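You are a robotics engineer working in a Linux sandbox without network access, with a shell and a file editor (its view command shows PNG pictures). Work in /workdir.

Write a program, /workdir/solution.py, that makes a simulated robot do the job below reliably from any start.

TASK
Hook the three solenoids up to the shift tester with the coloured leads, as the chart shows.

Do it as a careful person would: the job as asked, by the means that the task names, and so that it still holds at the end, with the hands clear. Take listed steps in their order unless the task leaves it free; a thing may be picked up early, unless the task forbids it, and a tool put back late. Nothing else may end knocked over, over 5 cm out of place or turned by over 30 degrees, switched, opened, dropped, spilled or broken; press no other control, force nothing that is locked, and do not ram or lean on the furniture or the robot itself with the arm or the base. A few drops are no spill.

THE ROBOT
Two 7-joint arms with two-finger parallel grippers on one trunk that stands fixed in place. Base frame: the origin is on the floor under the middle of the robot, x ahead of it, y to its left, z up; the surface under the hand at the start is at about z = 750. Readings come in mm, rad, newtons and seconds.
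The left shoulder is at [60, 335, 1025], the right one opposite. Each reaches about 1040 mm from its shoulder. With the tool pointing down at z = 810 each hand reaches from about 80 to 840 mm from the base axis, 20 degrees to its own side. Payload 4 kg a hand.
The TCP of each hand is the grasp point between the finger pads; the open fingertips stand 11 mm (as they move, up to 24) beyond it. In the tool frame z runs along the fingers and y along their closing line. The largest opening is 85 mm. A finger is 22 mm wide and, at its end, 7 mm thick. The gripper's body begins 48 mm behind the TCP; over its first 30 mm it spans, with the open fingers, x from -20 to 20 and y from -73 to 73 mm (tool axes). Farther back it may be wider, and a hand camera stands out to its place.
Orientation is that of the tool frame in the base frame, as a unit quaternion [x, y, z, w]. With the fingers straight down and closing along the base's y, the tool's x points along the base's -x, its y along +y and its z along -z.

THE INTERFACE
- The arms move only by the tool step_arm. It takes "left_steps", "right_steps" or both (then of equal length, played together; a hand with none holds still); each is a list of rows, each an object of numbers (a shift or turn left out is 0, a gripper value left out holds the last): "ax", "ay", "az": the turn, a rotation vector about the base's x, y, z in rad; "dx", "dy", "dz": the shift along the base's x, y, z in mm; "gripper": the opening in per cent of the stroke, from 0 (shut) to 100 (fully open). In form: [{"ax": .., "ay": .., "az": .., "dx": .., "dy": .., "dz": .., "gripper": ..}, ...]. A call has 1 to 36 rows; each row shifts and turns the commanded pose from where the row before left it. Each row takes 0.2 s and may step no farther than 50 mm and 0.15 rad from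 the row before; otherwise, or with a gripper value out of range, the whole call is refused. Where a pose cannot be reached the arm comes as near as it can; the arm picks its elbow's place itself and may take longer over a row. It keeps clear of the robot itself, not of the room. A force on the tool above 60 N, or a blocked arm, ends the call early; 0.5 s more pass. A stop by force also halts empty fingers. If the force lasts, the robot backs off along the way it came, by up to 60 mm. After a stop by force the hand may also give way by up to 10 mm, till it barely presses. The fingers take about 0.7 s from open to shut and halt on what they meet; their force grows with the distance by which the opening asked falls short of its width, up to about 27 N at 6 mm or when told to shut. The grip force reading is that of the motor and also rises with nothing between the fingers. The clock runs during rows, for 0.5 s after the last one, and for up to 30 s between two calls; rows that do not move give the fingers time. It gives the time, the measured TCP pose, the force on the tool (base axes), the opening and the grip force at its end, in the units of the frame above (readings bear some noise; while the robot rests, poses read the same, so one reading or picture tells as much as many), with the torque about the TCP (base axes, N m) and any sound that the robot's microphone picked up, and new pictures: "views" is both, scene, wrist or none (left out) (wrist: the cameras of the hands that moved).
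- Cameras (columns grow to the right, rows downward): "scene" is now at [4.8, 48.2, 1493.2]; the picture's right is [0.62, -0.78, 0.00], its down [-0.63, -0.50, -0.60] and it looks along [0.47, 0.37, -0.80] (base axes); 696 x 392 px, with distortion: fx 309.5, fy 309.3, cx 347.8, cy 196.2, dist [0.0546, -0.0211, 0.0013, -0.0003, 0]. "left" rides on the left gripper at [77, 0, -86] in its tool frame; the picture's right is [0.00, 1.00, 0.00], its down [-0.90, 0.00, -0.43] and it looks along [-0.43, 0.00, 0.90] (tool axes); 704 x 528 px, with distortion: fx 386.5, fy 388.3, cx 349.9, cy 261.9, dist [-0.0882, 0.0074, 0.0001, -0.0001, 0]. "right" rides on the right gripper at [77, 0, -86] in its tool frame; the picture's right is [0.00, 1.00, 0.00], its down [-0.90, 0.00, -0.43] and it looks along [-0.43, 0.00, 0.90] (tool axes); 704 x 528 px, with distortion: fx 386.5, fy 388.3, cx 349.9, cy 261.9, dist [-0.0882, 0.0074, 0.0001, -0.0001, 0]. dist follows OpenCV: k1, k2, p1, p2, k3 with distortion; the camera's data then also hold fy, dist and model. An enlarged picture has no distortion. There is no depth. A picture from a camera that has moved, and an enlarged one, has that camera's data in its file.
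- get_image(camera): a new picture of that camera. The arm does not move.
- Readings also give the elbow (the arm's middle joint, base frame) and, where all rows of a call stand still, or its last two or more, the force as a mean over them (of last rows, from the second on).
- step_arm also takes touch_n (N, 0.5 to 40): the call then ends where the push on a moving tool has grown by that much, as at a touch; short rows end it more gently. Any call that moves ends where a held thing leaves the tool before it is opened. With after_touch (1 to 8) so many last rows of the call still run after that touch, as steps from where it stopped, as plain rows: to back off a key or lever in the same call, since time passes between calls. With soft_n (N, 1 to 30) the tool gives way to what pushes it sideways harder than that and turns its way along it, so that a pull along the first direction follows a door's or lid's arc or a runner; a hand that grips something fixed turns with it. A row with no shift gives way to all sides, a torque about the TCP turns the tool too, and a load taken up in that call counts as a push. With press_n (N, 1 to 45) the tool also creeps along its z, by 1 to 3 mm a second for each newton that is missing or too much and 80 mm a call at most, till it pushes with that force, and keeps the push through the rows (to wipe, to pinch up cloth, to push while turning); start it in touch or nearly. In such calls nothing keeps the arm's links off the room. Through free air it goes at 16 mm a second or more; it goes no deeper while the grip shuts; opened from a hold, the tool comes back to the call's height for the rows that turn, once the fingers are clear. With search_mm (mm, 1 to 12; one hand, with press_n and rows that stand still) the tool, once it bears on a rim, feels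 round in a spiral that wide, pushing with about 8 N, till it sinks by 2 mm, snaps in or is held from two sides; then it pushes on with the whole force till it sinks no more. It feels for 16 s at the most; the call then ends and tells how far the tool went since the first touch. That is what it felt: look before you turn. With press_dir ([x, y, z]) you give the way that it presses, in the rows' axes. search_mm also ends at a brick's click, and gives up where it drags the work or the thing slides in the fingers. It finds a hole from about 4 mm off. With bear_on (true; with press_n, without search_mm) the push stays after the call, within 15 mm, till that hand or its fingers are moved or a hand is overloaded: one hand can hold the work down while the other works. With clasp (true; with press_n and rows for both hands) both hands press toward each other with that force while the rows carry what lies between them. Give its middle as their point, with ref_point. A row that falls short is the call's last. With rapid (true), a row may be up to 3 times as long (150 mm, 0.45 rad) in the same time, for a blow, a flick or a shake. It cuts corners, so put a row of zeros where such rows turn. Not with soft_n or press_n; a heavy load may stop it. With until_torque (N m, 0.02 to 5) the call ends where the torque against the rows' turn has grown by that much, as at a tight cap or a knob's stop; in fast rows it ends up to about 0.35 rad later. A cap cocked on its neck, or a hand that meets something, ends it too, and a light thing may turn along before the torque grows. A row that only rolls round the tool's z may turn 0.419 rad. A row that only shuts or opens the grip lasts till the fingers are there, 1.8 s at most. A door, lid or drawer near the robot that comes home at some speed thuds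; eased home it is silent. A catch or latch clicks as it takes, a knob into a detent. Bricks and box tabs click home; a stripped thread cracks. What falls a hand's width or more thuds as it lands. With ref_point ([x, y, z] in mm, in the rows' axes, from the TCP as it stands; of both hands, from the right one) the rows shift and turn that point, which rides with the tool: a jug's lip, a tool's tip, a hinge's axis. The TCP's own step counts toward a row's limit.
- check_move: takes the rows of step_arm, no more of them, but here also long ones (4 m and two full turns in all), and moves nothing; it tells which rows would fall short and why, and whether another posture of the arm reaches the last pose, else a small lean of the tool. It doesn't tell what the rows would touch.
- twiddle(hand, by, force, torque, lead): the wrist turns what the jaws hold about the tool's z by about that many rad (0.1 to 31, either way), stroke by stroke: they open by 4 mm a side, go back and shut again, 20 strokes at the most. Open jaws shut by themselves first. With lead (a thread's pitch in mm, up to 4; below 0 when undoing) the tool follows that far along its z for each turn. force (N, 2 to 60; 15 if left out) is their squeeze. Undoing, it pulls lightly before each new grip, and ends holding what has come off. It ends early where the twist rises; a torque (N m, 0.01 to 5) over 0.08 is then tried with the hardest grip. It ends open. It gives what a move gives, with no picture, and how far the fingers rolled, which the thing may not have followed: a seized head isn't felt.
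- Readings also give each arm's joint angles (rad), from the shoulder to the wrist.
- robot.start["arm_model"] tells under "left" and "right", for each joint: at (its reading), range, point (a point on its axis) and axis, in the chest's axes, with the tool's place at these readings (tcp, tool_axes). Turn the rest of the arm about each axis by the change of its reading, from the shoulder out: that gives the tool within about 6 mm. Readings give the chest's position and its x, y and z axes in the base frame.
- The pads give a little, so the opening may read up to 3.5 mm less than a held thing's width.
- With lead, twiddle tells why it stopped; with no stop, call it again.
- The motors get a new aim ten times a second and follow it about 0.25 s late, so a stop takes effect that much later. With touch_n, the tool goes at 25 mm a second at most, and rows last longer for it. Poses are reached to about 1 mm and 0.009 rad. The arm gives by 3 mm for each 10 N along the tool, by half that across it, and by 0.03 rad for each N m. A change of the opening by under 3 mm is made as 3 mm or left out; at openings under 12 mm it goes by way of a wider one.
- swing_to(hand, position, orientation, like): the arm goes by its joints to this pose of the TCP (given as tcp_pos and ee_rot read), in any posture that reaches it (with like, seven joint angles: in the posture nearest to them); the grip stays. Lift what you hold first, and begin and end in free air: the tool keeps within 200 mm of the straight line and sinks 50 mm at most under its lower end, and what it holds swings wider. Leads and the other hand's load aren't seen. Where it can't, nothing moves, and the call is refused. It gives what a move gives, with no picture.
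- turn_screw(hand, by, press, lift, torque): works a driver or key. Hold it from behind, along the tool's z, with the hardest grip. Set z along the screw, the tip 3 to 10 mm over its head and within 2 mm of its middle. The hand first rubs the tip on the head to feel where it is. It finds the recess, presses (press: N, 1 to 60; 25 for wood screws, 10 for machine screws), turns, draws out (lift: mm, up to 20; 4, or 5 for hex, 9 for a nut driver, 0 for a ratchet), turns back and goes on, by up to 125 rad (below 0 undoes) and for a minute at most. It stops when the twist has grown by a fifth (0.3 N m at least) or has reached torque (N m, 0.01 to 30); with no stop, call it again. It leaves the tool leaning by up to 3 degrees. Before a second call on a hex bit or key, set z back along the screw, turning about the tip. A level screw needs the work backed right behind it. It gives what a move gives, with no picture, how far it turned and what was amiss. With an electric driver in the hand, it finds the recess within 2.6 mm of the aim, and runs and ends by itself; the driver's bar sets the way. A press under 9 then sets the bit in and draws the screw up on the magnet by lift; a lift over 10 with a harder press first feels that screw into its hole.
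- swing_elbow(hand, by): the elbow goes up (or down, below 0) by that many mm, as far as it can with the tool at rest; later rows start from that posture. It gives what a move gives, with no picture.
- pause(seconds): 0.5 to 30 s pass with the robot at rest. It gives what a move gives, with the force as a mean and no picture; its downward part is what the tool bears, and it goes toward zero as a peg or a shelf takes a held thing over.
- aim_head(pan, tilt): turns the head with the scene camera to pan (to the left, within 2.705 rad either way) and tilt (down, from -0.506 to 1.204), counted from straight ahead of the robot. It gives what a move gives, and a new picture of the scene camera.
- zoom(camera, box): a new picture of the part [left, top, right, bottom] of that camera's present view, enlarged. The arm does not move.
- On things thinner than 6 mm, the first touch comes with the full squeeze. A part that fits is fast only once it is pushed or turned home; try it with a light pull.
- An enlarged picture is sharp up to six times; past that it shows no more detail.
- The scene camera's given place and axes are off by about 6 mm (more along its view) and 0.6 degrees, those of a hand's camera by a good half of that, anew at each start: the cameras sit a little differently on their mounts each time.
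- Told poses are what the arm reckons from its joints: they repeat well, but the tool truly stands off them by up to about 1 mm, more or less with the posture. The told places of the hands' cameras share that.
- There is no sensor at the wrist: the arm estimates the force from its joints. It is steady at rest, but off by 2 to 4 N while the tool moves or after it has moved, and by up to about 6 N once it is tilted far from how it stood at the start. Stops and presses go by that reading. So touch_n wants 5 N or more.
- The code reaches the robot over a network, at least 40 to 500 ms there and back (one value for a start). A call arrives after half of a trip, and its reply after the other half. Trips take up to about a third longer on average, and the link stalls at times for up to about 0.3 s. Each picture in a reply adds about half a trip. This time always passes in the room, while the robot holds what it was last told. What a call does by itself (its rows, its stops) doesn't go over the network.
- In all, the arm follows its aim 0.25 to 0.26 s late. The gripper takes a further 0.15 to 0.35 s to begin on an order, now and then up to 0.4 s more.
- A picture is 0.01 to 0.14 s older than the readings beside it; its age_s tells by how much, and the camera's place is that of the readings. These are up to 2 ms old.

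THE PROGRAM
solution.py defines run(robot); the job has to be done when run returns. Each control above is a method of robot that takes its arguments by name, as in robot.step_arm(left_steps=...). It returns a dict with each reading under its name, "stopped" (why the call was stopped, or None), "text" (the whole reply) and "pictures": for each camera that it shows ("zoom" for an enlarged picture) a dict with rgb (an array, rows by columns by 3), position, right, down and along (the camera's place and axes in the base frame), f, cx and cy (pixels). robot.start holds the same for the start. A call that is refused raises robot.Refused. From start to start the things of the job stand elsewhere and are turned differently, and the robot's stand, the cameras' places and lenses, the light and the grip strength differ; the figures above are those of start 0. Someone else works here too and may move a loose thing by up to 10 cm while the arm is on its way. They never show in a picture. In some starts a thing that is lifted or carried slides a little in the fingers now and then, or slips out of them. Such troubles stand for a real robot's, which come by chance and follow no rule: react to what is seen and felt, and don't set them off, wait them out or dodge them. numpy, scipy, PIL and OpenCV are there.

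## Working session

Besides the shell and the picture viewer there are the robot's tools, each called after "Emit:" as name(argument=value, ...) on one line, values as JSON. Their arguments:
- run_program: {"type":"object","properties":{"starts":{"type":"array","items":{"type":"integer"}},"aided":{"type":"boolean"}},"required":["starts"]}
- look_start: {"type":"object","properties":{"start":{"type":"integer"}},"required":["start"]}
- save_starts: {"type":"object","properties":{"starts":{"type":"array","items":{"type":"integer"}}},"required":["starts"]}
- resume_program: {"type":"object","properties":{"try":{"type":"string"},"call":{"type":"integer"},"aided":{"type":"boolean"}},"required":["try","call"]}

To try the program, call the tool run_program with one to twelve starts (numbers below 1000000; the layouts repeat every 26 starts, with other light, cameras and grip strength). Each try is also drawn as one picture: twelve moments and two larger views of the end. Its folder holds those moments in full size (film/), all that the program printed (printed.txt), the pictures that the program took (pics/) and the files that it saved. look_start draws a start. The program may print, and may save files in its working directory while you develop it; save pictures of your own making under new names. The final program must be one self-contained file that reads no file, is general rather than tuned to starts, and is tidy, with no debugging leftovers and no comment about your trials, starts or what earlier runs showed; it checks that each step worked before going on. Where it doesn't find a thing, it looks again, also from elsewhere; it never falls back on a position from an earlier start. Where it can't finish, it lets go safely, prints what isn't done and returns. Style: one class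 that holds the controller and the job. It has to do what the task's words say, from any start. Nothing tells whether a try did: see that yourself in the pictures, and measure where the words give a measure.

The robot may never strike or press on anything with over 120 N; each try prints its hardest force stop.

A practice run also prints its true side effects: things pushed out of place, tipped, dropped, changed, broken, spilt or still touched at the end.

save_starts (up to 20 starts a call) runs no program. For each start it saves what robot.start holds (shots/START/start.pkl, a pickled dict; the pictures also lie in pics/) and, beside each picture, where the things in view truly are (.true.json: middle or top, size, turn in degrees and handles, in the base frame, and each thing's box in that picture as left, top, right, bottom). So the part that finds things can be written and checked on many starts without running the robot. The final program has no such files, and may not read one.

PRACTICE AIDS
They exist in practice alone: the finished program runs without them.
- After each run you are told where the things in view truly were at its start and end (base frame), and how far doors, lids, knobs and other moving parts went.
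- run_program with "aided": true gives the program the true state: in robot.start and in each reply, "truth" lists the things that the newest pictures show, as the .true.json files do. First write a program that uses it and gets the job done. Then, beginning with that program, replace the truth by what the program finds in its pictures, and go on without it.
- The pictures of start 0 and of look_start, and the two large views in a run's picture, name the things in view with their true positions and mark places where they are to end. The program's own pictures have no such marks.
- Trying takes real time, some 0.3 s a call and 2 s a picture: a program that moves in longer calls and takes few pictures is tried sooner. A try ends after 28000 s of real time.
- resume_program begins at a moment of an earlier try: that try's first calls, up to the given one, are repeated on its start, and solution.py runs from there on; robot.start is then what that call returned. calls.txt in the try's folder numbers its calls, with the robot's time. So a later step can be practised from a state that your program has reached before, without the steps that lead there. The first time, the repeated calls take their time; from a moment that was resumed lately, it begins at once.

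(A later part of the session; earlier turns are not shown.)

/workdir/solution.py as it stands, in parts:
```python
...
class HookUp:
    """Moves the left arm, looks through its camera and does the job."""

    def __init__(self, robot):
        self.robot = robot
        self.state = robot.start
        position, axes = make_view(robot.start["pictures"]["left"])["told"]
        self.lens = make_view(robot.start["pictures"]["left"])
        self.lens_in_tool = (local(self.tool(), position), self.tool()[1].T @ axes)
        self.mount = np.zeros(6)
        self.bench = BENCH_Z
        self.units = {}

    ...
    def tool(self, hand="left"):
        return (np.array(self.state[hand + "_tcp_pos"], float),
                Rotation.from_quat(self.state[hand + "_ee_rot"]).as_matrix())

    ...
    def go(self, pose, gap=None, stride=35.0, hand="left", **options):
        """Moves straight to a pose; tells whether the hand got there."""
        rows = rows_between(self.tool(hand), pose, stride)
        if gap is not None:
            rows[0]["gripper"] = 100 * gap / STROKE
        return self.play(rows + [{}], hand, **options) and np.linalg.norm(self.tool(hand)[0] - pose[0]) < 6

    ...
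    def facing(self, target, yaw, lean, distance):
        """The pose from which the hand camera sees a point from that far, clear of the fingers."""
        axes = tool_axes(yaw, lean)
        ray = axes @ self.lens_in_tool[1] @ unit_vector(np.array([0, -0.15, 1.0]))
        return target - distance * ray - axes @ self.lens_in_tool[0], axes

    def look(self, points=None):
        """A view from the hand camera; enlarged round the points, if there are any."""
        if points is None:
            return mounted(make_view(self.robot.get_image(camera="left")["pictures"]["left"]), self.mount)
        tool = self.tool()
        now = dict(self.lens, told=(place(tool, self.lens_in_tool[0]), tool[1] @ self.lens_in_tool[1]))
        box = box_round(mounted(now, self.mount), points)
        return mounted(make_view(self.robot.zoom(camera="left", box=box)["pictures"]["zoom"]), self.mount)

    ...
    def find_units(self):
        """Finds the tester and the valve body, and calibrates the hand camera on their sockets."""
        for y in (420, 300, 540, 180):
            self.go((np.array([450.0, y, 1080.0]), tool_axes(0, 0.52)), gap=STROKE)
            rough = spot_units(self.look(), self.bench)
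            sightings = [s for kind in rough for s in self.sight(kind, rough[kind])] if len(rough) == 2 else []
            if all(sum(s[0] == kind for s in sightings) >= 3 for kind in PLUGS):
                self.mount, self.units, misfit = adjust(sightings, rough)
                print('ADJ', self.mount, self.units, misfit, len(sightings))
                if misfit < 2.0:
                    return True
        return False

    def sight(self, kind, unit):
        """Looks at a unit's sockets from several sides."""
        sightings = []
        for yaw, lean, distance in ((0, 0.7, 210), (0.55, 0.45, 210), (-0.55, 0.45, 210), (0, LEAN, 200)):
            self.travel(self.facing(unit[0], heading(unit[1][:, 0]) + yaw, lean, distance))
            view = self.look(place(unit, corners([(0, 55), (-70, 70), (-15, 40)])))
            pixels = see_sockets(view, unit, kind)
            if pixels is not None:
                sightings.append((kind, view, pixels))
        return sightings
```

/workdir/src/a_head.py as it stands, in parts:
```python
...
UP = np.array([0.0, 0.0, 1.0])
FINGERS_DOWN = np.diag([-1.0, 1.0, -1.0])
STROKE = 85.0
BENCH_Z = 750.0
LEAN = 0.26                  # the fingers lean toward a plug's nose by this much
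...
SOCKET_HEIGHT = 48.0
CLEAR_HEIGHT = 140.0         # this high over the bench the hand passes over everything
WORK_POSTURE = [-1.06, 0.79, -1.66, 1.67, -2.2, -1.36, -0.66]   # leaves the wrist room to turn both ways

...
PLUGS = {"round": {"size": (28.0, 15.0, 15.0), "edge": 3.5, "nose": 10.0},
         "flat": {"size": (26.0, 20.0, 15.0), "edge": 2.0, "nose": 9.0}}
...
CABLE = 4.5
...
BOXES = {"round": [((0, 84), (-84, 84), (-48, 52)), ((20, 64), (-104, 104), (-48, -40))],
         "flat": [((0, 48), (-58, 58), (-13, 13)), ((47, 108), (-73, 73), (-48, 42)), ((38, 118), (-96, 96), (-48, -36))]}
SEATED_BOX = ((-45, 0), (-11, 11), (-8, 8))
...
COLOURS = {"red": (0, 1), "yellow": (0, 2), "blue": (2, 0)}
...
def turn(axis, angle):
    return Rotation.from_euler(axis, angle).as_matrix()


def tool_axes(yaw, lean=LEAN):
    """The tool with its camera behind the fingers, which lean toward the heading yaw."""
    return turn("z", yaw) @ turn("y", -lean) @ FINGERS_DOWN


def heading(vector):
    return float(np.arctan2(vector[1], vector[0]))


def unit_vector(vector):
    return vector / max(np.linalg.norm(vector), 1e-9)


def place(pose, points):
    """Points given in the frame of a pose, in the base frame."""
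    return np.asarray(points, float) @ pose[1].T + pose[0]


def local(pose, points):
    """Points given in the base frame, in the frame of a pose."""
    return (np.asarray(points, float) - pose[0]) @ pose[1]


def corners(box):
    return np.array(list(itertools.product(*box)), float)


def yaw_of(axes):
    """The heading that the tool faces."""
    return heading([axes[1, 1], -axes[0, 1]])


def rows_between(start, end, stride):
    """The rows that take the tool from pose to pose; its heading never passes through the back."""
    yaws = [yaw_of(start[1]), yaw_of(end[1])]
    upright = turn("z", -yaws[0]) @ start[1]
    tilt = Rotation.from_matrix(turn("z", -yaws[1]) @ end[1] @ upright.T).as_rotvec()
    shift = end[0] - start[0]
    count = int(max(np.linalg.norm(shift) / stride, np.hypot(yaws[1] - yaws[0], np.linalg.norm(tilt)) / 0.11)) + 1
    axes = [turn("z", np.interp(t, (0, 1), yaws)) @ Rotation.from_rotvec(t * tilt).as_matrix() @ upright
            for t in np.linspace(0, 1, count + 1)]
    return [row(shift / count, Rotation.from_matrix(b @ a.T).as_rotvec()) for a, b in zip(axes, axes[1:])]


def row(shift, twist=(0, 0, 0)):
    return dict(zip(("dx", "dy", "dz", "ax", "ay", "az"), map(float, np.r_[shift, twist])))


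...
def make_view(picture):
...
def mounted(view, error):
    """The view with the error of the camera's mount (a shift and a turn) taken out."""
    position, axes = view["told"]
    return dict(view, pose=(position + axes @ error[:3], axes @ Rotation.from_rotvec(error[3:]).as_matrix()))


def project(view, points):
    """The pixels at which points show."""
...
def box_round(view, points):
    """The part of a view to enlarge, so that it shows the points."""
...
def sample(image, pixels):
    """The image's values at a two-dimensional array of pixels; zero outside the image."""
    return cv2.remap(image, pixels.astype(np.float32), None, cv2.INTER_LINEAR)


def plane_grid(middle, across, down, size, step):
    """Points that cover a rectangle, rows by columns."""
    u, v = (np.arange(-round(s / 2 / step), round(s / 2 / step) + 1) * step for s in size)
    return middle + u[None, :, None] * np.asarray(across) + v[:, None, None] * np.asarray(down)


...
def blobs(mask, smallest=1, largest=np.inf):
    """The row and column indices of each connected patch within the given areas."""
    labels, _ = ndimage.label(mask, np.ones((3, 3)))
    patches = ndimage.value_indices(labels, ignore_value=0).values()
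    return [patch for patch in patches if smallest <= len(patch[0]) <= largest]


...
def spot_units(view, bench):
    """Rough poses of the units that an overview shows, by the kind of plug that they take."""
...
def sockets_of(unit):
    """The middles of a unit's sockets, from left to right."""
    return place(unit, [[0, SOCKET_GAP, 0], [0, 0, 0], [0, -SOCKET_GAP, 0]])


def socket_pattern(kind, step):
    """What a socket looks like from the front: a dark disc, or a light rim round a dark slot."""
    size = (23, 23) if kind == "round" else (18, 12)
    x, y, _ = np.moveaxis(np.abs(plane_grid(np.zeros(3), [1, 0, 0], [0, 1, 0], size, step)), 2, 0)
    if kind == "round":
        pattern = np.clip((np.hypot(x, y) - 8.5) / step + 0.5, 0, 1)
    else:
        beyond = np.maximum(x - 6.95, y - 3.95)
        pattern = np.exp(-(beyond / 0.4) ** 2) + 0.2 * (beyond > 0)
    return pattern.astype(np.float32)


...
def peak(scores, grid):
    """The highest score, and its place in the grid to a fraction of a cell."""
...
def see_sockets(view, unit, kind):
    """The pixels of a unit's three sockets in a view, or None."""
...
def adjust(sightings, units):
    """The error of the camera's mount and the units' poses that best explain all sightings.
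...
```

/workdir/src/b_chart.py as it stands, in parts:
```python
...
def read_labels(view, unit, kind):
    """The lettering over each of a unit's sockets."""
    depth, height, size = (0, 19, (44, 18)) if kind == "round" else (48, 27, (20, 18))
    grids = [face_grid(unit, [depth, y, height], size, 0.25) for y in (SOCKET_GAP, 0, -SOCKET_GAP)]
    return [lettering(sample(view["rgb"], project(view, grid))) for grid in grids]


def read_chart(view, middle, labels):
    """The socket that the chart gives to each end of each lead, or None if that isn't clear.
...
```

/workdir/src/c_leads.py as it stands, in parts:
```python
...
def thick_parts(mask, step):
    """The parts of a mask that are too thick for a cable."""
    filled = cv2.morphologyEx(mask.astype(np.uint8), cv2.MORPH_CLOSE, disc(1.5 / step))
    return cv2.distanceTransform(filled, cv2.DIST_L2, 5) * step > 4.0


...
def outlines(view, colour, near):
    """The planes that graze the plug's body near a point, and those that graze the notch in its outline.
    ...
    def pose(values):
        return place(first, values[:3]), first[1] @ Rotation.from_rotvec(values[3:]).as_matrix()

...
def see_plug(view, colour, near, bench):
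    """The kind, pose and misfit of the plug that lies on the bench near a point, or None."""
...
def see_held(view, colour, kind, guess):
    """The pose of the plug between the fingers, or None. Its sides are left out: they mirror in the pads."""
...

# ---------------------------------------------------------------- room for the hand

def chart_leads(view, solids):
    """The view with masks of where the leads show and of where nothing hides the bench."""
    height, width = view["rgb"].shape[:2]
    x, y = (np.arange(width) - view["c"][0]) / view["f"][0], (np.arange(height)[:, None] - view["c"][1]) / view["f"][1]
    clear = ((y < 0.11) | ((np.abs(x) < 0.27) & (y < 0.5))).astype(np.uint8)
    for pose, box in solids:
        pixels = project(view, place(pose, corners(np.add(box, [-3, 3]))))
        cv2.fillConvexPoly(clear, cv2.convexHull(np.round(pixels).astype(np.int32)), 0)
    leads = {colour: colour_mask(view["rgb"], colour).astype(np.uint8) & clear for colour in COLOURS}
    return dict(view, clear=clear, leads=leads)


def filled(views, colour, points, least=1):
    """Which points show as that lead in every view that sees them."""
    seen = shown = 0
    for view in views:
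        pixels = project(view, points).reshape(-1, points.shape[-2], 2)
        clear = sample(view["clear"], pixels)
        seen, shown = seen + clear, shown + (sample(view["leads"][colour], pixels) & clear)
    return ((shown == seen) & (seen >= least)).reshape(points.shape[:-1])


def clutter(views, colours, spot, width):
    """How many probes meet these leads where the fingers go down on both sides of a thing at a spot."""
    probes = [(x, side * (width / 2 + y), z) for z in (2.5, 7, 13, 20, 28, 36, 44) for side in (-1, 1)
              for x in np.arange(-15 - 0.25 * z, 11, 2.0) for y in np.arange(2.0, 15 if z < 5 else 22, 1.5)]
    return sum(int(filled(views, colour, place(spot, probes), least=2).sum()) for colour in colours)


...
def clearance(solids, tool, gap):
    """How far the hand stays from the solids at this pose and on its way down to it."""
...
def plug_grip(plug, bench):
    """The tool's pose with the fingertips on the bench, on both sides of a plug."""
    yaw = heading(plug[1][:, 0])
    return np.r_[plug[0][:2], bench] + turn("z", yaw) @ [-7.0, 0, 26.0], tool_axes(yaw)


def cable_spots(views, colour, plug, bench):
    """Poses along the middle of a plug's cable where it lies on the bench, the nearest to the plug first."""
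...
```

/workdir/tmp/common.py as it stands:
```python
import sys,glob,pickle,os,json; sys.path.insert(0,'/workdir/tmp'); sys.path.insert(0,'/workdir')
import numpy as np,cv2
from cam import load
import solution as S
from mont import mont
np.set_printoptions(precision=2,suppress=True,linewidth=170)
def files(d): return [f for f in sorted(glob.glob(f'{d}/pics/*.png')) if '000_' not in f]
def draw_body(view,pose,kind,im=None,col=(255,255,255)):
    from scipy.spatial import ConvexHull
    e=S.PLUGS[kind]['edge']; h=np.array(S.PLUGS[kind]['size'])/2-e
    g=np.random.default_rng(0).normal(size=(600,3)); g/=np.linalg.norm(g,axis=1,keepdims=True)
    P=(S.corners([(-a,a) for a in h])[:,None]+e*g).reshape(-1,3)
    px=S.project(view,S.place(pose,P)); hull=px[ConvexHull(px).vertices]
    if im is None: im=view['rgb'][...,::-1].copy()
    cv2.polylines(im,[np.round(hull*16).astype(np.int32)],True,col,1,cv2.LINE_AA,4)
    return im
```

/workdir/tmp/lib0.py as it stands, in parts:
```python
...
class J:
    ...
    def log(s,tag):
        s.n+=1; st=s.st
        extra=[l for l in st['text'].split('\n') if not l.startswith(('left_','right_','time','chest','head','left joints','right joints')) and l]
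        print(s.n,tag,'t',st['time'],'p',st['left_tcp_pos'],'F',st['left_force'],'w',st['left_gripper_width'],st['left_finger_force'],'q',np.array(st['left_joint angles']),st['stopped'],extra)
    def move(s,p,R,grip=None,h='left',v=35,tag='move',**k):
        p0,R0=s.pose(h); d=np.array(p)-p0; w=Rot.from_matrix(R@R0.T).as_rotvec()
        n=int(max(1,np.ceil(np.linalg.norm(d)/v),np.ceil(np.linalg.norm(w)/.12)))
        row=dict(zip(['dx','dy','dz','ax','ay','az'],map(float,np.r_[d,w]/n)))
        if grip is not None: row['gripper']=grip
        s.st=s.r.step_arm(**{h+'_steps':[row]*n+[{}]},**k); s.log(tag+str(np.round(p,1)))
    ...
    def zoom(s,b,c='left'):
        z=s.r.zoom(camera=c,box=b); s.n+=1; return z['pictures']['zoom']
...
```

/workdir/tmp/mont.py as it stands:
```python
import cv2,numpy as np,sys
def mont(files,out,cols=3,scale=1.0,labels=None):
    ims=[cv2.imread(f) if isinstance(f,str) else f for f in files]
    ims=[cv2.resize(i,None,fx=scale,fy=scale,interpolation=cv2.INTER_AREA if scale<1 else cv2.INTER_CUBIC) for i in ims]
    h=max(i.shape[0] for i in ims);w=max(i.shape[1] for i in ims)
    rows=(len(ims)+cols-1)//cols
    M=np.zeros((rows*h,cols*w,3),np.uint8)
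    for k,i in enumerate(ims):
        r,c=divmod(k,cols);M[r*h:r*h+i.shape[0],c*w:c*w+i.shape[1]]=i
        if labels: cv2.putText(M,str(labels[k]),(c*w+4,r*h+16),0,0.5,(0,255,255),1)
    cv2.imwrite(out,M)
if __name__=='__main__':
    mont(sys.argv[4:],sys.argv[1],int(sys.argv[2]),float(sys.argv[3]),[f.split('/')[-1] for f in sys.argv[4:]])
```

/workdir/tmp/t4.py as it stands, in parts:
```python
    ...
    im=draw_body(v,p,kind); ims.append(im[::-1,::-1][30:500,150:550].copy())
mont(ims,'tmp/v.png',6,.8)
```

```bash
cd /workdir; python3 - <<'E'
s=open('src/a_head.py').read()
s=s.replace('''def corners(box):''','''def chain(pose, inner):
    """A pose given in the frame of another, in the base frame."""
    return place(pose, inner[0]), pose[1] @ inner[1]


def inverse(pose):
    return -pose[0] @ pose[1], pose[1].T


def shifted(pose, shift):
    return pose[0] + shift, pose[1]


def corners(box):''')
s=s.replace('size = (23, 23) if kind','size = (18.4, 23) if kind')
s=s.replace('''def rows_between(start, end, stride):
    """The rows that take the tool from pose to pose; its heading never passes through the back."""''','''def poses_between(start, end, stride):
    """Evenly spaced poses of the tool from one to another; its heading never passes through the back."""''')
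a=s.index('    axes = [turn("z", np.interp'); b=s.index('def row(')
s=s[:a]+'''    return [(start[0] + t * shift, turn("z", np.interp(t, (0, 1), yaws)) @ Rotation.from_rotvec(t * tilt).as_matrix() @ upright)
            for t in np.linspace(0, 1, count + 1)]


def rows_between(start, end, stride):
    poses = poses_between(start, end, stride)
    return [row(b[0] - a[0], Rotation.from_matrix(b[1] @ a[1].T).as_rotvec()) for a, b in zip(poses, poses[1:])]


'''+s[b:]
open('src/a_head.py','w').write(s)
s=open('src/c_leads.py').read()
s=s.replace('def chart_leads','def mark_leads')
s=s.replace('''def filled(views''','''def plug_spots(view, colour, area):
    """The points of a grid over the bench at which a lead is about as thick as a plug."""
    mask = sample(view["leads"][colour], project(view, area))
    return [area[core].mean(axis=0) for core in blobs(thick_parts(mask, 1.0), 25, 900)]


def filled(views''')
open('src/c_leads.py','w').write(s)
E
cat > src/d_job.py <<'E'


# ---------------------------------------------------------------- the job

class HookUp:
    """Moves the left arm, looks through its camera and does the job.

    An end is a pair of a lead's colour and a kind of plug.
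    """

    def __init__(self, robot):
        self.robot = robot
        self.state = robot.start
        self.lens = make_view(robot.start["pictures"]["left"])
        self.lens_in_tool = chain(inverse(self.tool()), self.lens["told"])
        self.mount = np.zeros(6)
        self.bench = BENCH_Z
        self.units = {}
        self.labels = {}
        self.wiring = {}
        self.seated = set()
        self.failures = {}

    # ---- moving

    def tool(self, hand="left"):
        return (np.array(self.state[hand + "_tcp_pos"], float),
                Rotation.from_quat(self.state[hand + "_ee_rot"]).as_matrix())

    def force(self):
        return np.array(self.state["left_force"], float)

    def heard(self, sound):
        return any(line.startswith("heard") and sound in line for line in self.state["text"].splitlines())

    def play(self, rows, hand="left", **options):
        """Plays any number of rows; tells whether they ran to their end."""
        for first in range(0, len(rows), 36):
            self.state = self.robot.step_arm(**{hand + "_steps": rows[first:first + 36]}, **options)
            if self.state["stopped"]:
                return False
        return True

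    def go(self, pose, gap=None, stride=35.0, hand="left", **options):
        """Moves straight to a pose; tells whether the hand got there."""
        rows = rows_between(self.tool(hand), pose, stride)
        if gap is not None:
            rows[0]["gripper"] = 100 * gap / STROKE
        return self.play(rows + [{}], hand, **options) and np.linalg.norm(self.tool(hand)[0] - pose[0]) < 6

    def set_gap(self, gap):
        """Opens or shuts the fingers; gives the width at which they halt."""
        self.play([{"gripper": 100 * gap / STROKE}, {}])
        return self.state["left_gripper_width"]

    def rise(self):
        position, axes = self.tool()
        if position[2] < self.bench + CLEAR_HEIGHT - 5:
            self.go((np.r_[position[:2], self.bench + CLEAR_HEIGHT], axes))

    def travel(self, pose, gap=STROKE):
        """Moves the empty hand to a pose high over the bench."""
        self.rise()
        return self.go(pose, gap)

    def solids(self):
        """Everything that the hand has to keep clear of, as pairs of a pose and a box."""
        return ([(unit, box) for kind, unit in self.units.items() for box in BOXES[kind]]
                + [(self.socket(end), SEATED_BOX) for end in self.seated])

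    def socket(self, end):
        unit = self.units[end[1]]
        return sockets_of(unit)[self.wiring[end]], unit[1]

    def has_room(self, pose, gap):
        return abs(yaw_of(pose[1])) < WIDEST_YAW and clearance(self.solids(), pose, gap) > 4

    def way_is_clear(self, poses, gap):
        return all(self.has_room(pose, gap) for a, b in zip(poses, poses[1:]) for pose in poses_between(a, b, 12))

    # ---- looking

    def facing(self, target, yaw, lean, distance):
        """The pose from which the hand camera sees a point from that far, clear of the fingers."""
        axes = tool_axes(yaw, lean)
        ray = axes @ self.lens_in_tool[1] @ unit_vector(np.array([0, -0.15, 1.0]))
        return target - distance * ray - axes @ self.lens_in_tool[0], axes

    def look(self, points=None):
        """A view from the hand camera; enlarged round the points, if there are any."""
        if points is None:
            picture = self.robot.get_image(camera="left")["pictures"]["left"]
        else:
            now = mounted(dict(self.lens, told=chain(self.tool(), self.lens_in_tool)), self.mount)
            picture = self.robot.zoom(camera="left", box=box_round(now, points))["pictures"]["zoom"]
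        return mounted(make_view(picture), self.mount)

    # ---- getting ready

    def get_ready(self):
        """Takes the right hand out of the way and brings the left arm into its working posture."""
        self.go((np.array([330.0, -380.0, 1080.0]), FINGERS_DOWN), hand="right")
        self.state = self.robot.swing_to(hand="left", position=[520, 400, 1030], like=WORK_POSTURE,
                                         orientation=Rotation.from_matrix(tool_axes(0)).as_quat().tolist())

    def find_units(self):
        """Finds the tester and the valve body, and calibrates the hand camera on their sockets."""
        for y in (400, 300, 520, 180):
            self.travel((np.array([470.0, y, 1080.0]), tool_axes(0, 0.45)))
            rough = spot_units(self.look(), self.bench)
            if len(rough) < 2:
                continue
            sightings = {kind: self.sight(kind, unit) for kind, unit in rough.items()}
            if min(map(len, sightings.values())) < 3:
                continue
            mount, units, misfit = adjust(sum(sightings.values(), []), rough)
            if misfit < 2.0:
                self.mount, self.units = mount, units
                self.bench = np.mean([unit[0][2] for unit in units.values()]) - SOCKET_HEIGHT
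                self.labels = {kind: read_labels(mounted(sightings[kind][0][1], mount), units[kind], kind) for kind in units}
                return True
        return False

    def sight(self, kind, unit):
        """Looks at a unit's sockets from several sides."""
        sightings = []
        for yaw, lean, distance in ((0, 0.7, 210), (0.55, 0.45, 210), (-0.55, 0.45, 210), (0, LEAN, 210)):
            self.travel(self.facing(unit[0], heading(unit[1][:, 0]) + yaw, lean, distance))
            view = self.look(place(unit, corners([(0, 55), (-70, 70), (-15, 40)])))
            pixels = see_sockets(view, unit, kind)
            if pixels is not None:
                sightings.append((kind, view, pixels))
        return sightings

    def find_wiring(self):
        """Reads the chart, which stands behind the units."""
        behind = np.mean([place(unit, [225, -15, 125]) for unit in self.units.values()], axis=0)
        for aside, distance in ((0, 450), (-80, 420), (80, 420), (-180, 470), (180, 470)):
            middle = behind + [0, aside, 0]
            self.travel(self.facing(middle - 25 * UP, 0, 0.85, distance))
            view = self.look(middle + corners([(0, 0), (-290, 290), (-110, 110)]))
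            self.wiring = read_chart(view, middle, self.labels)
            if self.wiring:
                return True
        return False

    # ---- finding the loose plugs

    def survey(self, loose):
        """Views of the bench and the poses of the loose ends that they show."""
        front = np.r_[np.mean([unit[0][:2] for unit in self.units.values()], axis=0), self.bench]
        area = plane_grid(front + [-150, 0, 8], [1, 0, 0], [0, 1, 0], (560, 960), 1.0)
        views, fits = [], {}
        for x, y, z, lean in STATIONS:
            if len(views) >= 3 and all(end in fits for end in loose):
                break
            self.travel((front + [x, y, z], tool_axes(0, lean)))
            views.append(mark_leads(self.look(), self.solids()))
            for colour in {colour for colour, _ in loose}:
                for near in plug_spots(views[-1], colour, area):
                    kind, plug, misfit = see_plug(views[-1], colour, near, self.bench) or (None, None, np.inf)
                    if (colour, kind) in loose and misfit < fits.get((colour, kind), (None, np.inf))[1]:
                        fits[colour, kind] = (plug, misfit)
        return views, {end: fits[end][0] for end in loose if end in fits}

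    def look_closely(self, end, plug, views):
        """The pose of a plug as seen from over its cable, and how much is in the fingers' way there."""
        colour, kind = end
        self.travel(self.facing(plug[0], heading(plug[1][:, 0]), LEAN, 240))
        view = mark_leads(self.look(place(plug, corners([(-45, 55), (-45, 45), (0, 0)]))), self.solids())
        seen = see_plug(view, colour, plug[0], self.bench)
        if seen is None or seen[0] != kind or np.linalg.norm(seen[1][0] - plug[0]) > 15:
            return None, None
        plug = seen[1]
        spot = (np.r_[plug[0][:2], self.bench], turn("z", heading(plug[1][:, 0])))
        return plug, clutter(views + [view], COLOURS, spot, width_of(plug, kind))

    # ---- taking and moving

    def take(self, grip, width):
        """Sets the fingertips on the bench round a thing and shuts them; tells whether they hold it."""
        gap = width + 10
        if (self.travel(shifted(grip, 115 * UP), gap) and self.go(shifted(grip, 12 * UP), touch_n=8)):
            self.go(shifted(grip, -3.5 * UP), stride=1.5, touch_n=6)
            if self.tool()[0][2] < grip[0][2] + 3.5 and abs(self.set_gap(0) - width + 0.5) < 2.5:
                return True
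        self.set_gap(gap)
        return False

    def lay_down(self, grip, width):
        """Lowers what the fingers hold onto the bench and lets go of it."""
        self.go(shifted(grip, 2 * UP), stride=10, touch_n=6)
        self.set_gap(width + 8)

    def shift_aside(self, end, plug, views):
        """Takes a lead by its cable, as near to the plug as there is room, and draws it into the open."""
        others = [colour for colour in COLOURS if colour != end[0]]
        grips = ((spot, (spot[0] + 23.5 * UP, tool_axes(heading(way * spot[1][:, 0]), 0)))
                 for spot in cable_spots(views, end[0], plug, self.bench) for way in (1, -1))
        for spot, grip in grips:
            if self.has_room(grip, CABLE + 10) and clutter(views, others, spot, CABLE) == 0:
                goal = self.open_place(end, plug, grip, views)
                if goal is not None:
                    if self.take(grip, CABLE):
                        if self.go(shifted(grip, 14 * UP), touch_n=10) and self.go(shifted(goal, 14 * UP), touch_n=10):
                            self.lay_down(goal, CABLE)
                        self.set_gap(CABLE + 10)
                    return True
        return False

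    def open_place(self, end, plug, grip, views):
        """Where to draw a grip on the cable, so that the plug comes to lie free; None if it can't move."""
        colour, kind = end
        face = self.units[kind][0]
        partners = [self.socket(other)[0] for other in self.seated if other[0] == colour]
        follows = np.clip(1.25 - np.linalg.norm((grip[0] - plug[0])[:2]) / 200, 0.35, 1)
        ring = plane_grid(np.zeros(3), [1, 0, 0], [0, 1, 0], (60, 70), 2.0) + CABLE / 2 * UP
        options = []
        for length, way, twist in itertools.product((45, 80, 120, 160), np.arange(12) * np.pi / 6, (0, 0.7, -0.7)):
            shift = turn("z", way)[:, 0] * length
            point = grip[0] + turn("z", follows * twist) @ (plug[0] - grip[0]) + follows * shift
            spot = (np.r_[point[:2], self.bench], turn("z", heading(plug[1][:, 0]) + follows * twist))
            litter = sum(filled(views, other, place(spot, ring), least=2).sum() for other in COLOURS if other != colour)
            goal = (grip[0] + shift, turn("z", twist) @ grip[1])
            strain = [np.linalg.norm(p - socket + [70, 0, 0]) - 280 for socket in partners for p in (point, goal[0])]
            amiss = [point[0] - face[0] + 110, 340 - goal[0][0], abs(point[1] - self.units["round"][0][1] + 90) - 320,
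                     100 * (abs(heading(spot[1][:, 0])) - 2.2), *strain]
            cost = 0.2 * length + 15 * abs(twist) + 2 * np.maximum(amiss, 0).sum() + min(litter, 30) * 2
            options.append((cost, goal))
        for _, goal in sorted(options, key=lambda option: option[0]):
            if self.way_is_clear([grip, goal], CABLE + 10):
                return goal
        return None

    # ---- plugging in

    def hand_at(self, socket, kind, hold, depth, offset=(0, 0)):
        """The tool's pose that puts the tip of the held plug that deep into a socket."""
        middle = [depth - PLUGS[kind]["size"][0] / 2 - PLUGS[kind]["nose"], *offset]
        return chain((place(socket, middle), socket[1]), inverse(hold))

    def carry(self, goal, gap):
        """Carries the held plug low over the bench to a pose before its socket."""
        start = self.tool()
        for height, back in itertools.product((62, 90, 125), (0, 50)):
            level, lane = self.bench + 26 + height, goal[0][0] - 25 - back
            way = [(np.r_[start[0][:2], level], start[1]),
                   (np.array([min(start[0][0], lane), start[0][1], level]), start[1]),
                   (np.array([lane, goal[0][1], level]), goal[1]),
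                   (np.r_[goal[0][:2], level], goal[1])]
            if self.way_is_clear(way, gap):
                break
        return all(self.go(pose, touch_n=10) for pose in way + [goal])

    def take_aim(self, end, hold):
        """The socket and the plug in the hand as the camera sees them now; None if the plug is amiss."""
        colour, kind = end
        guess = chain(self.tool(), hold)
        plug = see_held(self.look(place(guess, corners([(-22, 22), (-12, 12), (-9, 9)]))), colour, kind, guess)
        if plug is None:
            return None, None
        socket = self.socket(end)
        view = self.look(place(socket, corners([(0, 0), (-15, 15), (-16, 16)])))
        score, point = peak(*match_socket(view, socket, kind, (25, 29) if kind == "round" else (25, 19)))
        return (point, socket[1]) if score > 0.55 else socket, chain(inverse(self.tool()), plug)

    def push_home(self, socket, kind, hold, offset):
        """Pushes the plug into its socket; tells whether it snapped in. It ends with no push left."""
        axis = socket[1][:, 0]
        for depth in (-9, -5, -2):
            self.go(self.hand_at(socket, kind, hold, depth, offset), stride=8)
        entry, rest = self.tool()[0] + 2 * axis, self.force()
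        snapped, push = False, 0.0
        for _ in range(30):
            self.play([row(1.2 * axis + (0.2 * UP if push > 4 else 0))])
            push, depth = (rest - self.force()) @ axis, (self.tool()[0] - entry) @ axis
            snapped = self.heard("snap")
            if snapped or push > 27 or (push > 9 and depth < 1.5) or depth > PLUGS[kind]["nose"] + 4:
                break
        for _ in range(6):
            load = self.force() - rest
            if abs(load @ axis) < 2.5:
                break
            self.play([row(load * [0.42, 0.1, 0.0] - 0.07 * push * UP * 0)])
        return snapped

    def plug_in(self, end, plug):
        """Takes a plug from the bench and plugs it in; else it is laid back."""
        kind, width = end[1], PLUGS[end[1]]["size"][1]
        if not self.take(plug_grip(plug, self.bench), width):
            return False
        grip = self.tool()
        hold = chain(inverse(plug_grip(plug, self.bench)), plug)
        if self.carry(self.hand_at(self.socket(end), kind, hold, -STANDOFF), width):
            for offset in ((0, 0), (0, 1.2), (0, -1.2), (1.2, 0), (-1.2, 0)):
                socket, hold = self.take_aim(end, hold)
                if hold is None or not self.has_room(self.hand_at(socket, kind, hold, PLUGS[kind]["nose"]), width):
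                    break
                if self.push_home(socket, kind, hold, offset):
                    self.set_gap(width + 7)
                    self.go(shifted(self.tool(), 30 * UP - 6 * socket[1][:, 0]), stride=10)
                    self.seated.add(end)
                    return True
                self.go(self.hand_at(socket, kind, hold, -STANDOFF), stride=10)
        if self.state["left_gripper_width"] > width / 2:
            self.carry(shifted(grip, 20 * UP), width)
            self.lay_down(grip, width)
        self.set_gap(width + 8)
        return False

    def check_seated(self):
        """Looks at the plugs in their sockets, and counts only those as seated that are seen to be home."""
        for kind, unit in self.units.items():
            ends = [end for end in self.seated if end[1] == kind]
            if not ends:
                continue
            middle = place(unit, [-PLUGS[kind]["size"][0] / 2, 0, 0])
            self.travel(self.facing(middle, heading(unit[1][:, 0]), 0.15, 230))
            view = self.look(place(unit, corners([(-50, 15), (-70, 70), (0, 0)])))
            for end in ends:
                if not is_home(view, *end, self.socket(end)):
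                    self.seated.discard(end)

    # ---- the order of the work

    def next_step(self):
        """Surveys the bench, then frees one loose end or plugs it in."""
        def span(colour):
            return np.linalg.norm(self.socket((colour, "round"))[0] - self.socket((colour, "flat"))[0])

        loose = sorted(set(self.wiring) - self.seated, key=lambda end: (
            self.failures.get(end, 0) // 2, round(span(end[0]) / 20), self.socket((end[0], "round"))[0][1], end[1]))
        views, plugs = self.survey(loose)
        cramped = [end for end in plugs
                   if not self.has_room(plug_grip(plugs[end], self.bench), width_of(plugs[end], end[1]) + 10)]
        if any(self.shift_aside(end, plugs[end], views) for end in cramped):
            return
        for end in [end for end in plugs if end not in cramped]:
            plug, litter = self.look_closely(end, plugs[end], views)
            if plug is not None and litter < 3:
                if not self.plug_in(end, plug):
                    self.failures[end] = self.failures.get(end, 0) + 1
                return
        any(self.shift_aside(end, plugs[end], views) for end in plugs)

    def work(self):
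        self.get_ready()
        if not self.find_units():
            return "the tester and the valve body were not found; nothing is hooked up"
        if not self.find_wiring():
            return "the chart could not be read; nothing is hooked up"
        for _ in range(MOST_STEPS):
            self.next_step()
            if self.seated == set(self.wiring):
                self.check_seated()
                if self.seated == set(self.wiring):
                    return None
        return "not plugged in: " + ", ".join(f"the {c} lead's {k} plug" for c, k in sorted(set(self.wiring) - self.seated))


def run(robot):
    job = HookUp(robot)
    amiss = job.work()
    job.rise()
    print("Not done: " + amiss if amiss else "All three leads are hooked up as the chart shows.")
E
python3 - <<'E'
s=open('/workdir/src/a_head.py').read()
s=s.replace('''WORK_POSTURE =''','''STANDOFF = 28.0              # from a plug's tip to its socket while the camera takes aim
WIDEST_YAW = 2.6
MOST_STEPS = 14
# Where the hand surveys the bench from (x, y and z from the foot of the units, and its lean).
STATIONS = [(-220, 0, 340, 0.2), (-300, 170, 330, 0.1), (-170, -170, 310, 0.1),
            (-130, 250, 290, 0.1), (-330, -190, 330, 0.0), (-210, -110, 170, 0.6), (-400, 60, 330, 0.0)]
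WORK_POSTURE =''')
open('/workdir/src/a_head.py','w').write(s)
s=open('/workdir/src/c_leads.py').read()
s=s.replace('''

# ---------------------------------------------------------------- room''','''

def is_home(view, colour, kind, socket):
    """Whether a plug of that colour shows with its body up against the socket."""
    home = (place(socket, [-PLUGS[kind]["size"][0] / 2, 0, 0]), socket[1])
    body, _ = outlines(view, colour, home[0])
    if body is None:
        return False
    plug, misfit = fit_plug(view["pose"][0], body, body[:0], kind, home, np.array([10, 2, 0.5, 0.03, 0.03, 0.05]))
    return misfit < 0.8 and np.abs(local(home, plug[0])).max() < 2.5


def width_of(plug, kind):
    """The width of a plug as it lies."""
    return np.abs(np.cross(UP, plug[1][:, 0]) @ plug[1]) @ PLUGS[kind]["size"]


# ---------------------------------------------------------------- room''')
open('/workdir/src/c_leads.py','w').write(s)
E
cat > tmp/dev.py <<'E'

# ---- development logging
import pickle, time as _t
np.set_printoptions(precision=2,suppress=True,linewidth=200)
_LOG=open('log.txt','w')
def _L(*a): print(*a,file=_LOG,flush=True)
def _f(x):
    if isinstance(x,tuple) and len(x)==2 and isinstance(x[1],np.ndarray) and x[1].shape==(3,3):
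        return f"<{np.round(x[0],1).tolist()} ypr{np.round(Rotation.from_matrix(x[1]).as_euler('ZYX'),3).tolist()}>"
    if isinstance(x,dict): return 'view' if 'rgb' in x else '{'+', '.join(f'{k}:{_f(v)}' for k,v in x.items())+'}'
    if isinstance(x,(list,tuple)): return '('+', '.join(_f(v) for v in x)+')'
    if isinstance(x,(float,np.floating)): return f'{x:.2f}'
    return str(x)
_depth=[0]; _calls=[0]
class _R:
    def __init__(s,r): s._r=r; s.start=r.start; s.Refused=r.Refused; s.n=0
    def __getattr__(s,k):
        fn=getattr(s._r,k)
        def w(**kw):
            o=fn(**kw); _calls[0]+=1
            if k in('step_arm','swing_to','pause'):
                h=[l for l in o['text'].split('\n') if l.startswith('heard') or 'fell short' in l or 'short' in l]
                _L('  '*_depth[0]+f"#{_calls[0]} {o['time']:.0f}s p{o['left_tcp_pos']} F{o['left_force']} w{o['left_gripper_width']}/{o['left_finger_force']}",(o['stopped'] or '')[:110],*h, *([np.array(o['left_joint angles'])] if k=='swing_to' or np.abs(o['left_joint angles']).max()>2.95 else []))
            else: _L('  '*_depth[0]+f'#{_calls[0]} {k}', *[f"\n      T {t['name']} {t['centre']} {t.get('yaw')} {t.get('tilt')}" for t in o.get('truth',[]) if k=='zoom' and ('plug' in t['name'] or 'connector' in t['name'])])
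            return o
        return w
def _wrap(name,fn,method):
    def w(*a,**k):
        args=a[1:] if method else a
        if method: _L('  '*_depth[0]+f'> {name}',' '.join(_f(x) for x in args if not isinstance(x,list)))
        _depth[0]+=1; r=fn(*a,**k); _depth[0]-=1
        _L('  '*_depth[0]+f'< {name}',_f(r) if name not in('sight',) else len(r)); return r
    return w
for _n in 'find_units find_wiring survey look_closely take lay_down shift_aside open_place carry take_aim push_home plug_in check_seated turn_over'.split():
    if hasattr(HookUp,_n): setattr(HookUp,_n,_wrap(_n,getattr(HookUp,_n),True))
for _n in 'adjust read_chart see_held is_home'.split(): globals()[_n]=_wrap(_n,globals()[_n],False)
_fp=fit_plug
def fit_plug(camera,body,relief,kind,first,spread):
    r=_fp(camera,body,relief,kind,first,spread)
    if spread[0]<20: _L('  '*_depth[0]+'fit',_f(chain(inverse(first),r[0])),round(r[1],3))
    return r
_ms=match_socket
def match_socket(view,unit,kind,size):
    r=_ms(view,unit,kind,size)
    if size[0]<100: s,p=peak(*r); _L('  '*_depth[0]+'socket',round(float(s),2),p-unit[0])
    return r
_ns=HookUp.next_step
def _next(self):
    pickle.dump({k:v for k,v in self.__dict__.items() if k in('mount','bench','units','labels','wiring','seated','failures')},open(f'state_{_calls[0]:03d}.pkl','wb'))
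    _L(f'=== step at call {_calls[0]} seated {sorted(self.seated)} cpu {_t.process_time():.0f}'); return _ns(self)
HookUp.next_step=_next
_run=run
def run(robot): _run(_R(robot))
E
cat > build.sh <<'E'
#!/bin/bash
cd /workdir; cat src/a_head.py src/b_chart.py src/c_leads.py src/d_job.py > final.py
if [ "$1" = final ]; then cp final.py solution.py; else cat final.py tmp/dev.py $1 > solution.py; fi
python3 -m py_compile solution.py
E
chmod +x build.sh; sed -i 's/import solution as S/import final as S/' tmp/common.py; ./build.sh
```

```text
(no output)
```

Emit:
run_program(starts=[15,11], aided=true)

```text
start 15: the program ran to its end; ended at 66 s after 30 calls; force stops 0; side effects: none; picture: runs/012_start15/film.png
truly, at the start (base frame, mm): red test lead middle [594.0, 424.0, 753.0]; red round-pin plug middle [566.0, 632.0, 757.0], turned 8.0 degrees; red flat connector middle [622.0, 215.0, 757.0], turned -172.0 degrees; yellow test lead middle [466.0, 449.0, 753.0]; yellow round-pin plug middle [506.0, 655.0, 757.0], turned -11.0 degrees; yellow flat connector middle [425.0, 242.0, 757.0], turned 169.0 degrees; blue test lead middle [535.0, 265.0, 753.0]; blue round-pin plug middle [555.0, 475.0, 757.0], turned -6.0 degrees; blue flat connector middle [514.0, 56.0, 757.0], turned 174.0 degrees; scored rotor middle [570.0, -130.0, 787.0], turned -90.0 degrees; flange nut middle [550.0, -260.0, 801.0], turned -90.0 degrees
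truly, at the end (base frame, mm): red test lead middle [594.0, 424.0, 753.0]; red round-pin plug middle [566.0, 632.0, 757.0], turned 8.0 degrees; red flat connector middle [622.0, 215.0, 757.0], turned -172.0 degrees; yellow test lead middle [466.0, 449.0, 753.0]; yellow round-pin plug middle [506.0, 655.0, 757.0], turned -11.0 degrees; yellow flat connector middle [425.0, 242.0, 757.0], turned 169.0 degrees; blue test lead middle [535.0, 265.0, 753.0]; blue round-pin plug middle [555.0, 475.0, 757.0], turned -6.0 degrees; blue flat connector middle [514.0, 56.0, 757.0], turned 174.0 degrees; pump cover middle [550.0, -310.0, 799.0], turned -90.0 degrees; new rotor middle [550.0, -310.0, 796.0], turned -90.0 degrees; flange nut middle [550.0, -260.0, 801.0], turned -90.0 degrees; scrap tray middle [570.0, -510.0, 766.0], turned -90.0 degrees; hook-up chart middle [887.0, 305.0, 908.0], turned -89.0 degrees
Not done: the chart could not be read; nothing is hooked up

start 11: the program ran to its end; ended at 63 s after 30 calls; force stops 0; side effects: none; picture: runs/012_start11/film.png
truly, at the start (base frame, mm): red test lead middle [623.0, 291.0, 754.0]; red round-pin plug middle [583.0, 497.0, 757.0], turned 10.0 degrees; red flat connector middle [659.0, 85.0, 757.0], turned -173.0 degrees; yellow test lead middle [465.0, 379.0, 753.0]; yellow round-pin plug middle [466.0, 590.0, 757.0], turned 0.0 degrees; yellow flat connector middle [464.0, 168.0, 757.0], turned 180.0 degrees; blue test lead middle [628.0, 390.0, 753.0]; blue round-pin plug middle [625.0, 600.0, 757.0], turned 0.0 degrees; blue flat connector middle [615.0, 182.0, 757.0], turned 175.0 degrees; pump cover middle [550.0, -310.0, 799.0], turned -90.0 degrees; scrap tray middle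 [570.0, -510.0, 766.0], turned -90.0 degrees; new rotor middle [550.0, -310.0, 796.0], turned -90.0 degrees; flange nut middle [550.0, -260.0, 801.0], turned -90.0 degrees; leaflet middle [809.0, -310.0, 883.0], turned -90.0 degrees; scored rotor middle [570.0, -130.0, 787.0], turned -90.0 degrees
truly, at the end (base frame, mm): red test lead middle [623.0, 291.0, 754.0]; red round-pin plug middle [583.0, 497.0, 757.0], turned 10.0 degrees; red flat connector middle [659.0, 85.0, 757.0], turned -173.0 degrees; yellow test lead middle [465.0, 379.0, 753.0]; yellow round-pin plug middle [466.0, 590.0, 757.0], turned 0.0 degrees; yellow flat connector middle [464.0, 168.0, 757.0], turned 180.0 degrees; blue test lead middle [628.0, 390.0, 753.0]; blue round-pin plug middle [625.0, 600.0, 757.0], turned 0.0 degrees; blue flat connector middle [615.0, 182.0, 757.0], turned 175.0 degrees; pump cover middle [550.0, -310.0, 799.0], turned -90.0 degrees; new rotor middle [550.0, -310.0, 796.0], turned -90.0 degrees; flange nut middle [550.0, -260.0, 801.0], turned -90.0 degrees; hook-up chart middle [885.0, 364.0, 908.0], turned -89.0 degrees; scrap tray middle [570.0, -510.0, 766.0], turned -90.0 degrees
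Not done: the chart could not be read; nothing is hooked up
```

```bash
cd /workdir; cut -c1-220 runs/012_start15/log.txt | head -8;  grep -A4 '< find_units' runs/012_start15/log.txt | cut -c1-220; cat > tmp/t5.py <<'E'
from common import *
ims=[]; P=[]
ol=S.lettering
def lt(rgb):
    r=ol(rgb); P.append(cv2.resize(rgb[...,::-1],(200,80))); 
    if r is None: cv2.putText(P[-1],'None',(0,12),0,.5,(0,0,255))
    return r
S.lettering=lt
for s in (15,11):
    V=[S.make_view(load(f)) for f in files(f'runs/012_start{s}')]
    rough=S.spot_units(V[0],750); sg=[(k,V[i],S.see_sockets(V[i],rough[k],k)) for k,I in (('round',(1,2,3,4)),('flat',(5,6,7,8))) for i in I]
    m,u,_=S.adjust(sg,rough); V=[S.mounted(v,m) for v in V]
    labels={'round':S.read_labels(V[1],u['round'],'round'),'flat':S.read_labels(V[5],u['flat'],'flat')}
    mid=np.mean([S.place(x,[225,-15,125]) for x in u.values()],axis=0)
    print(s,S.read_chart(V[9],mid,labels))
    ims+=[V[9]['rgb'][::-1,::-1,::-1].copy(),S.sample(V[9]['rgb'],S.project(V[9],S.plane_grid(mid,[0,-1,0],-S.UP,(620,280),.8)))[...,::-1].copy()]
mont(P,'tmp/v1.png',6,1); mont(ims+[cv2.resize(cv2.imread('tmp/v1.png'),None,fx=.62,fy=.62)],'tmp/v.png',2,1)
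E
python3 tmp/t5.py
```

```text
#1 4s p[388.8, 491.7, 1139.9] F[1.4, -0.4, 0.7] w85.1/0.1 
#2 15s p[520.0, 399.4, 1030.4] F[0.2, -0.1, 2.8] w85.1/0.1  [-1.07  0.75 -1.62  1.67 -2.23 -1.32 -0.64]
> find_units 
  #3 17s p[469.7, 400.8, 1080.0] F[-0.6, 0.0, -1.5] w85.1/0.1 
  #4 get_image
  #5 20s p[589.8, 445.1, 895.4] F[-0.4, -0.4, -1.3] w85.1/0.0 
  #6 zoom 
      T red round-pin plug [566.0, 632.0, 757.0] 8.0 90 
< find_units True
> find_wiring 
  #21 53s p[589.1, 318.0, 1082.7] F[0.1, 1.3, -1.8] w85.1/0.2 
  #22 zoom 
      T red round-pin plug [566.0, 632.0, 757.0] 8.0 90 
15 None
11 None
```

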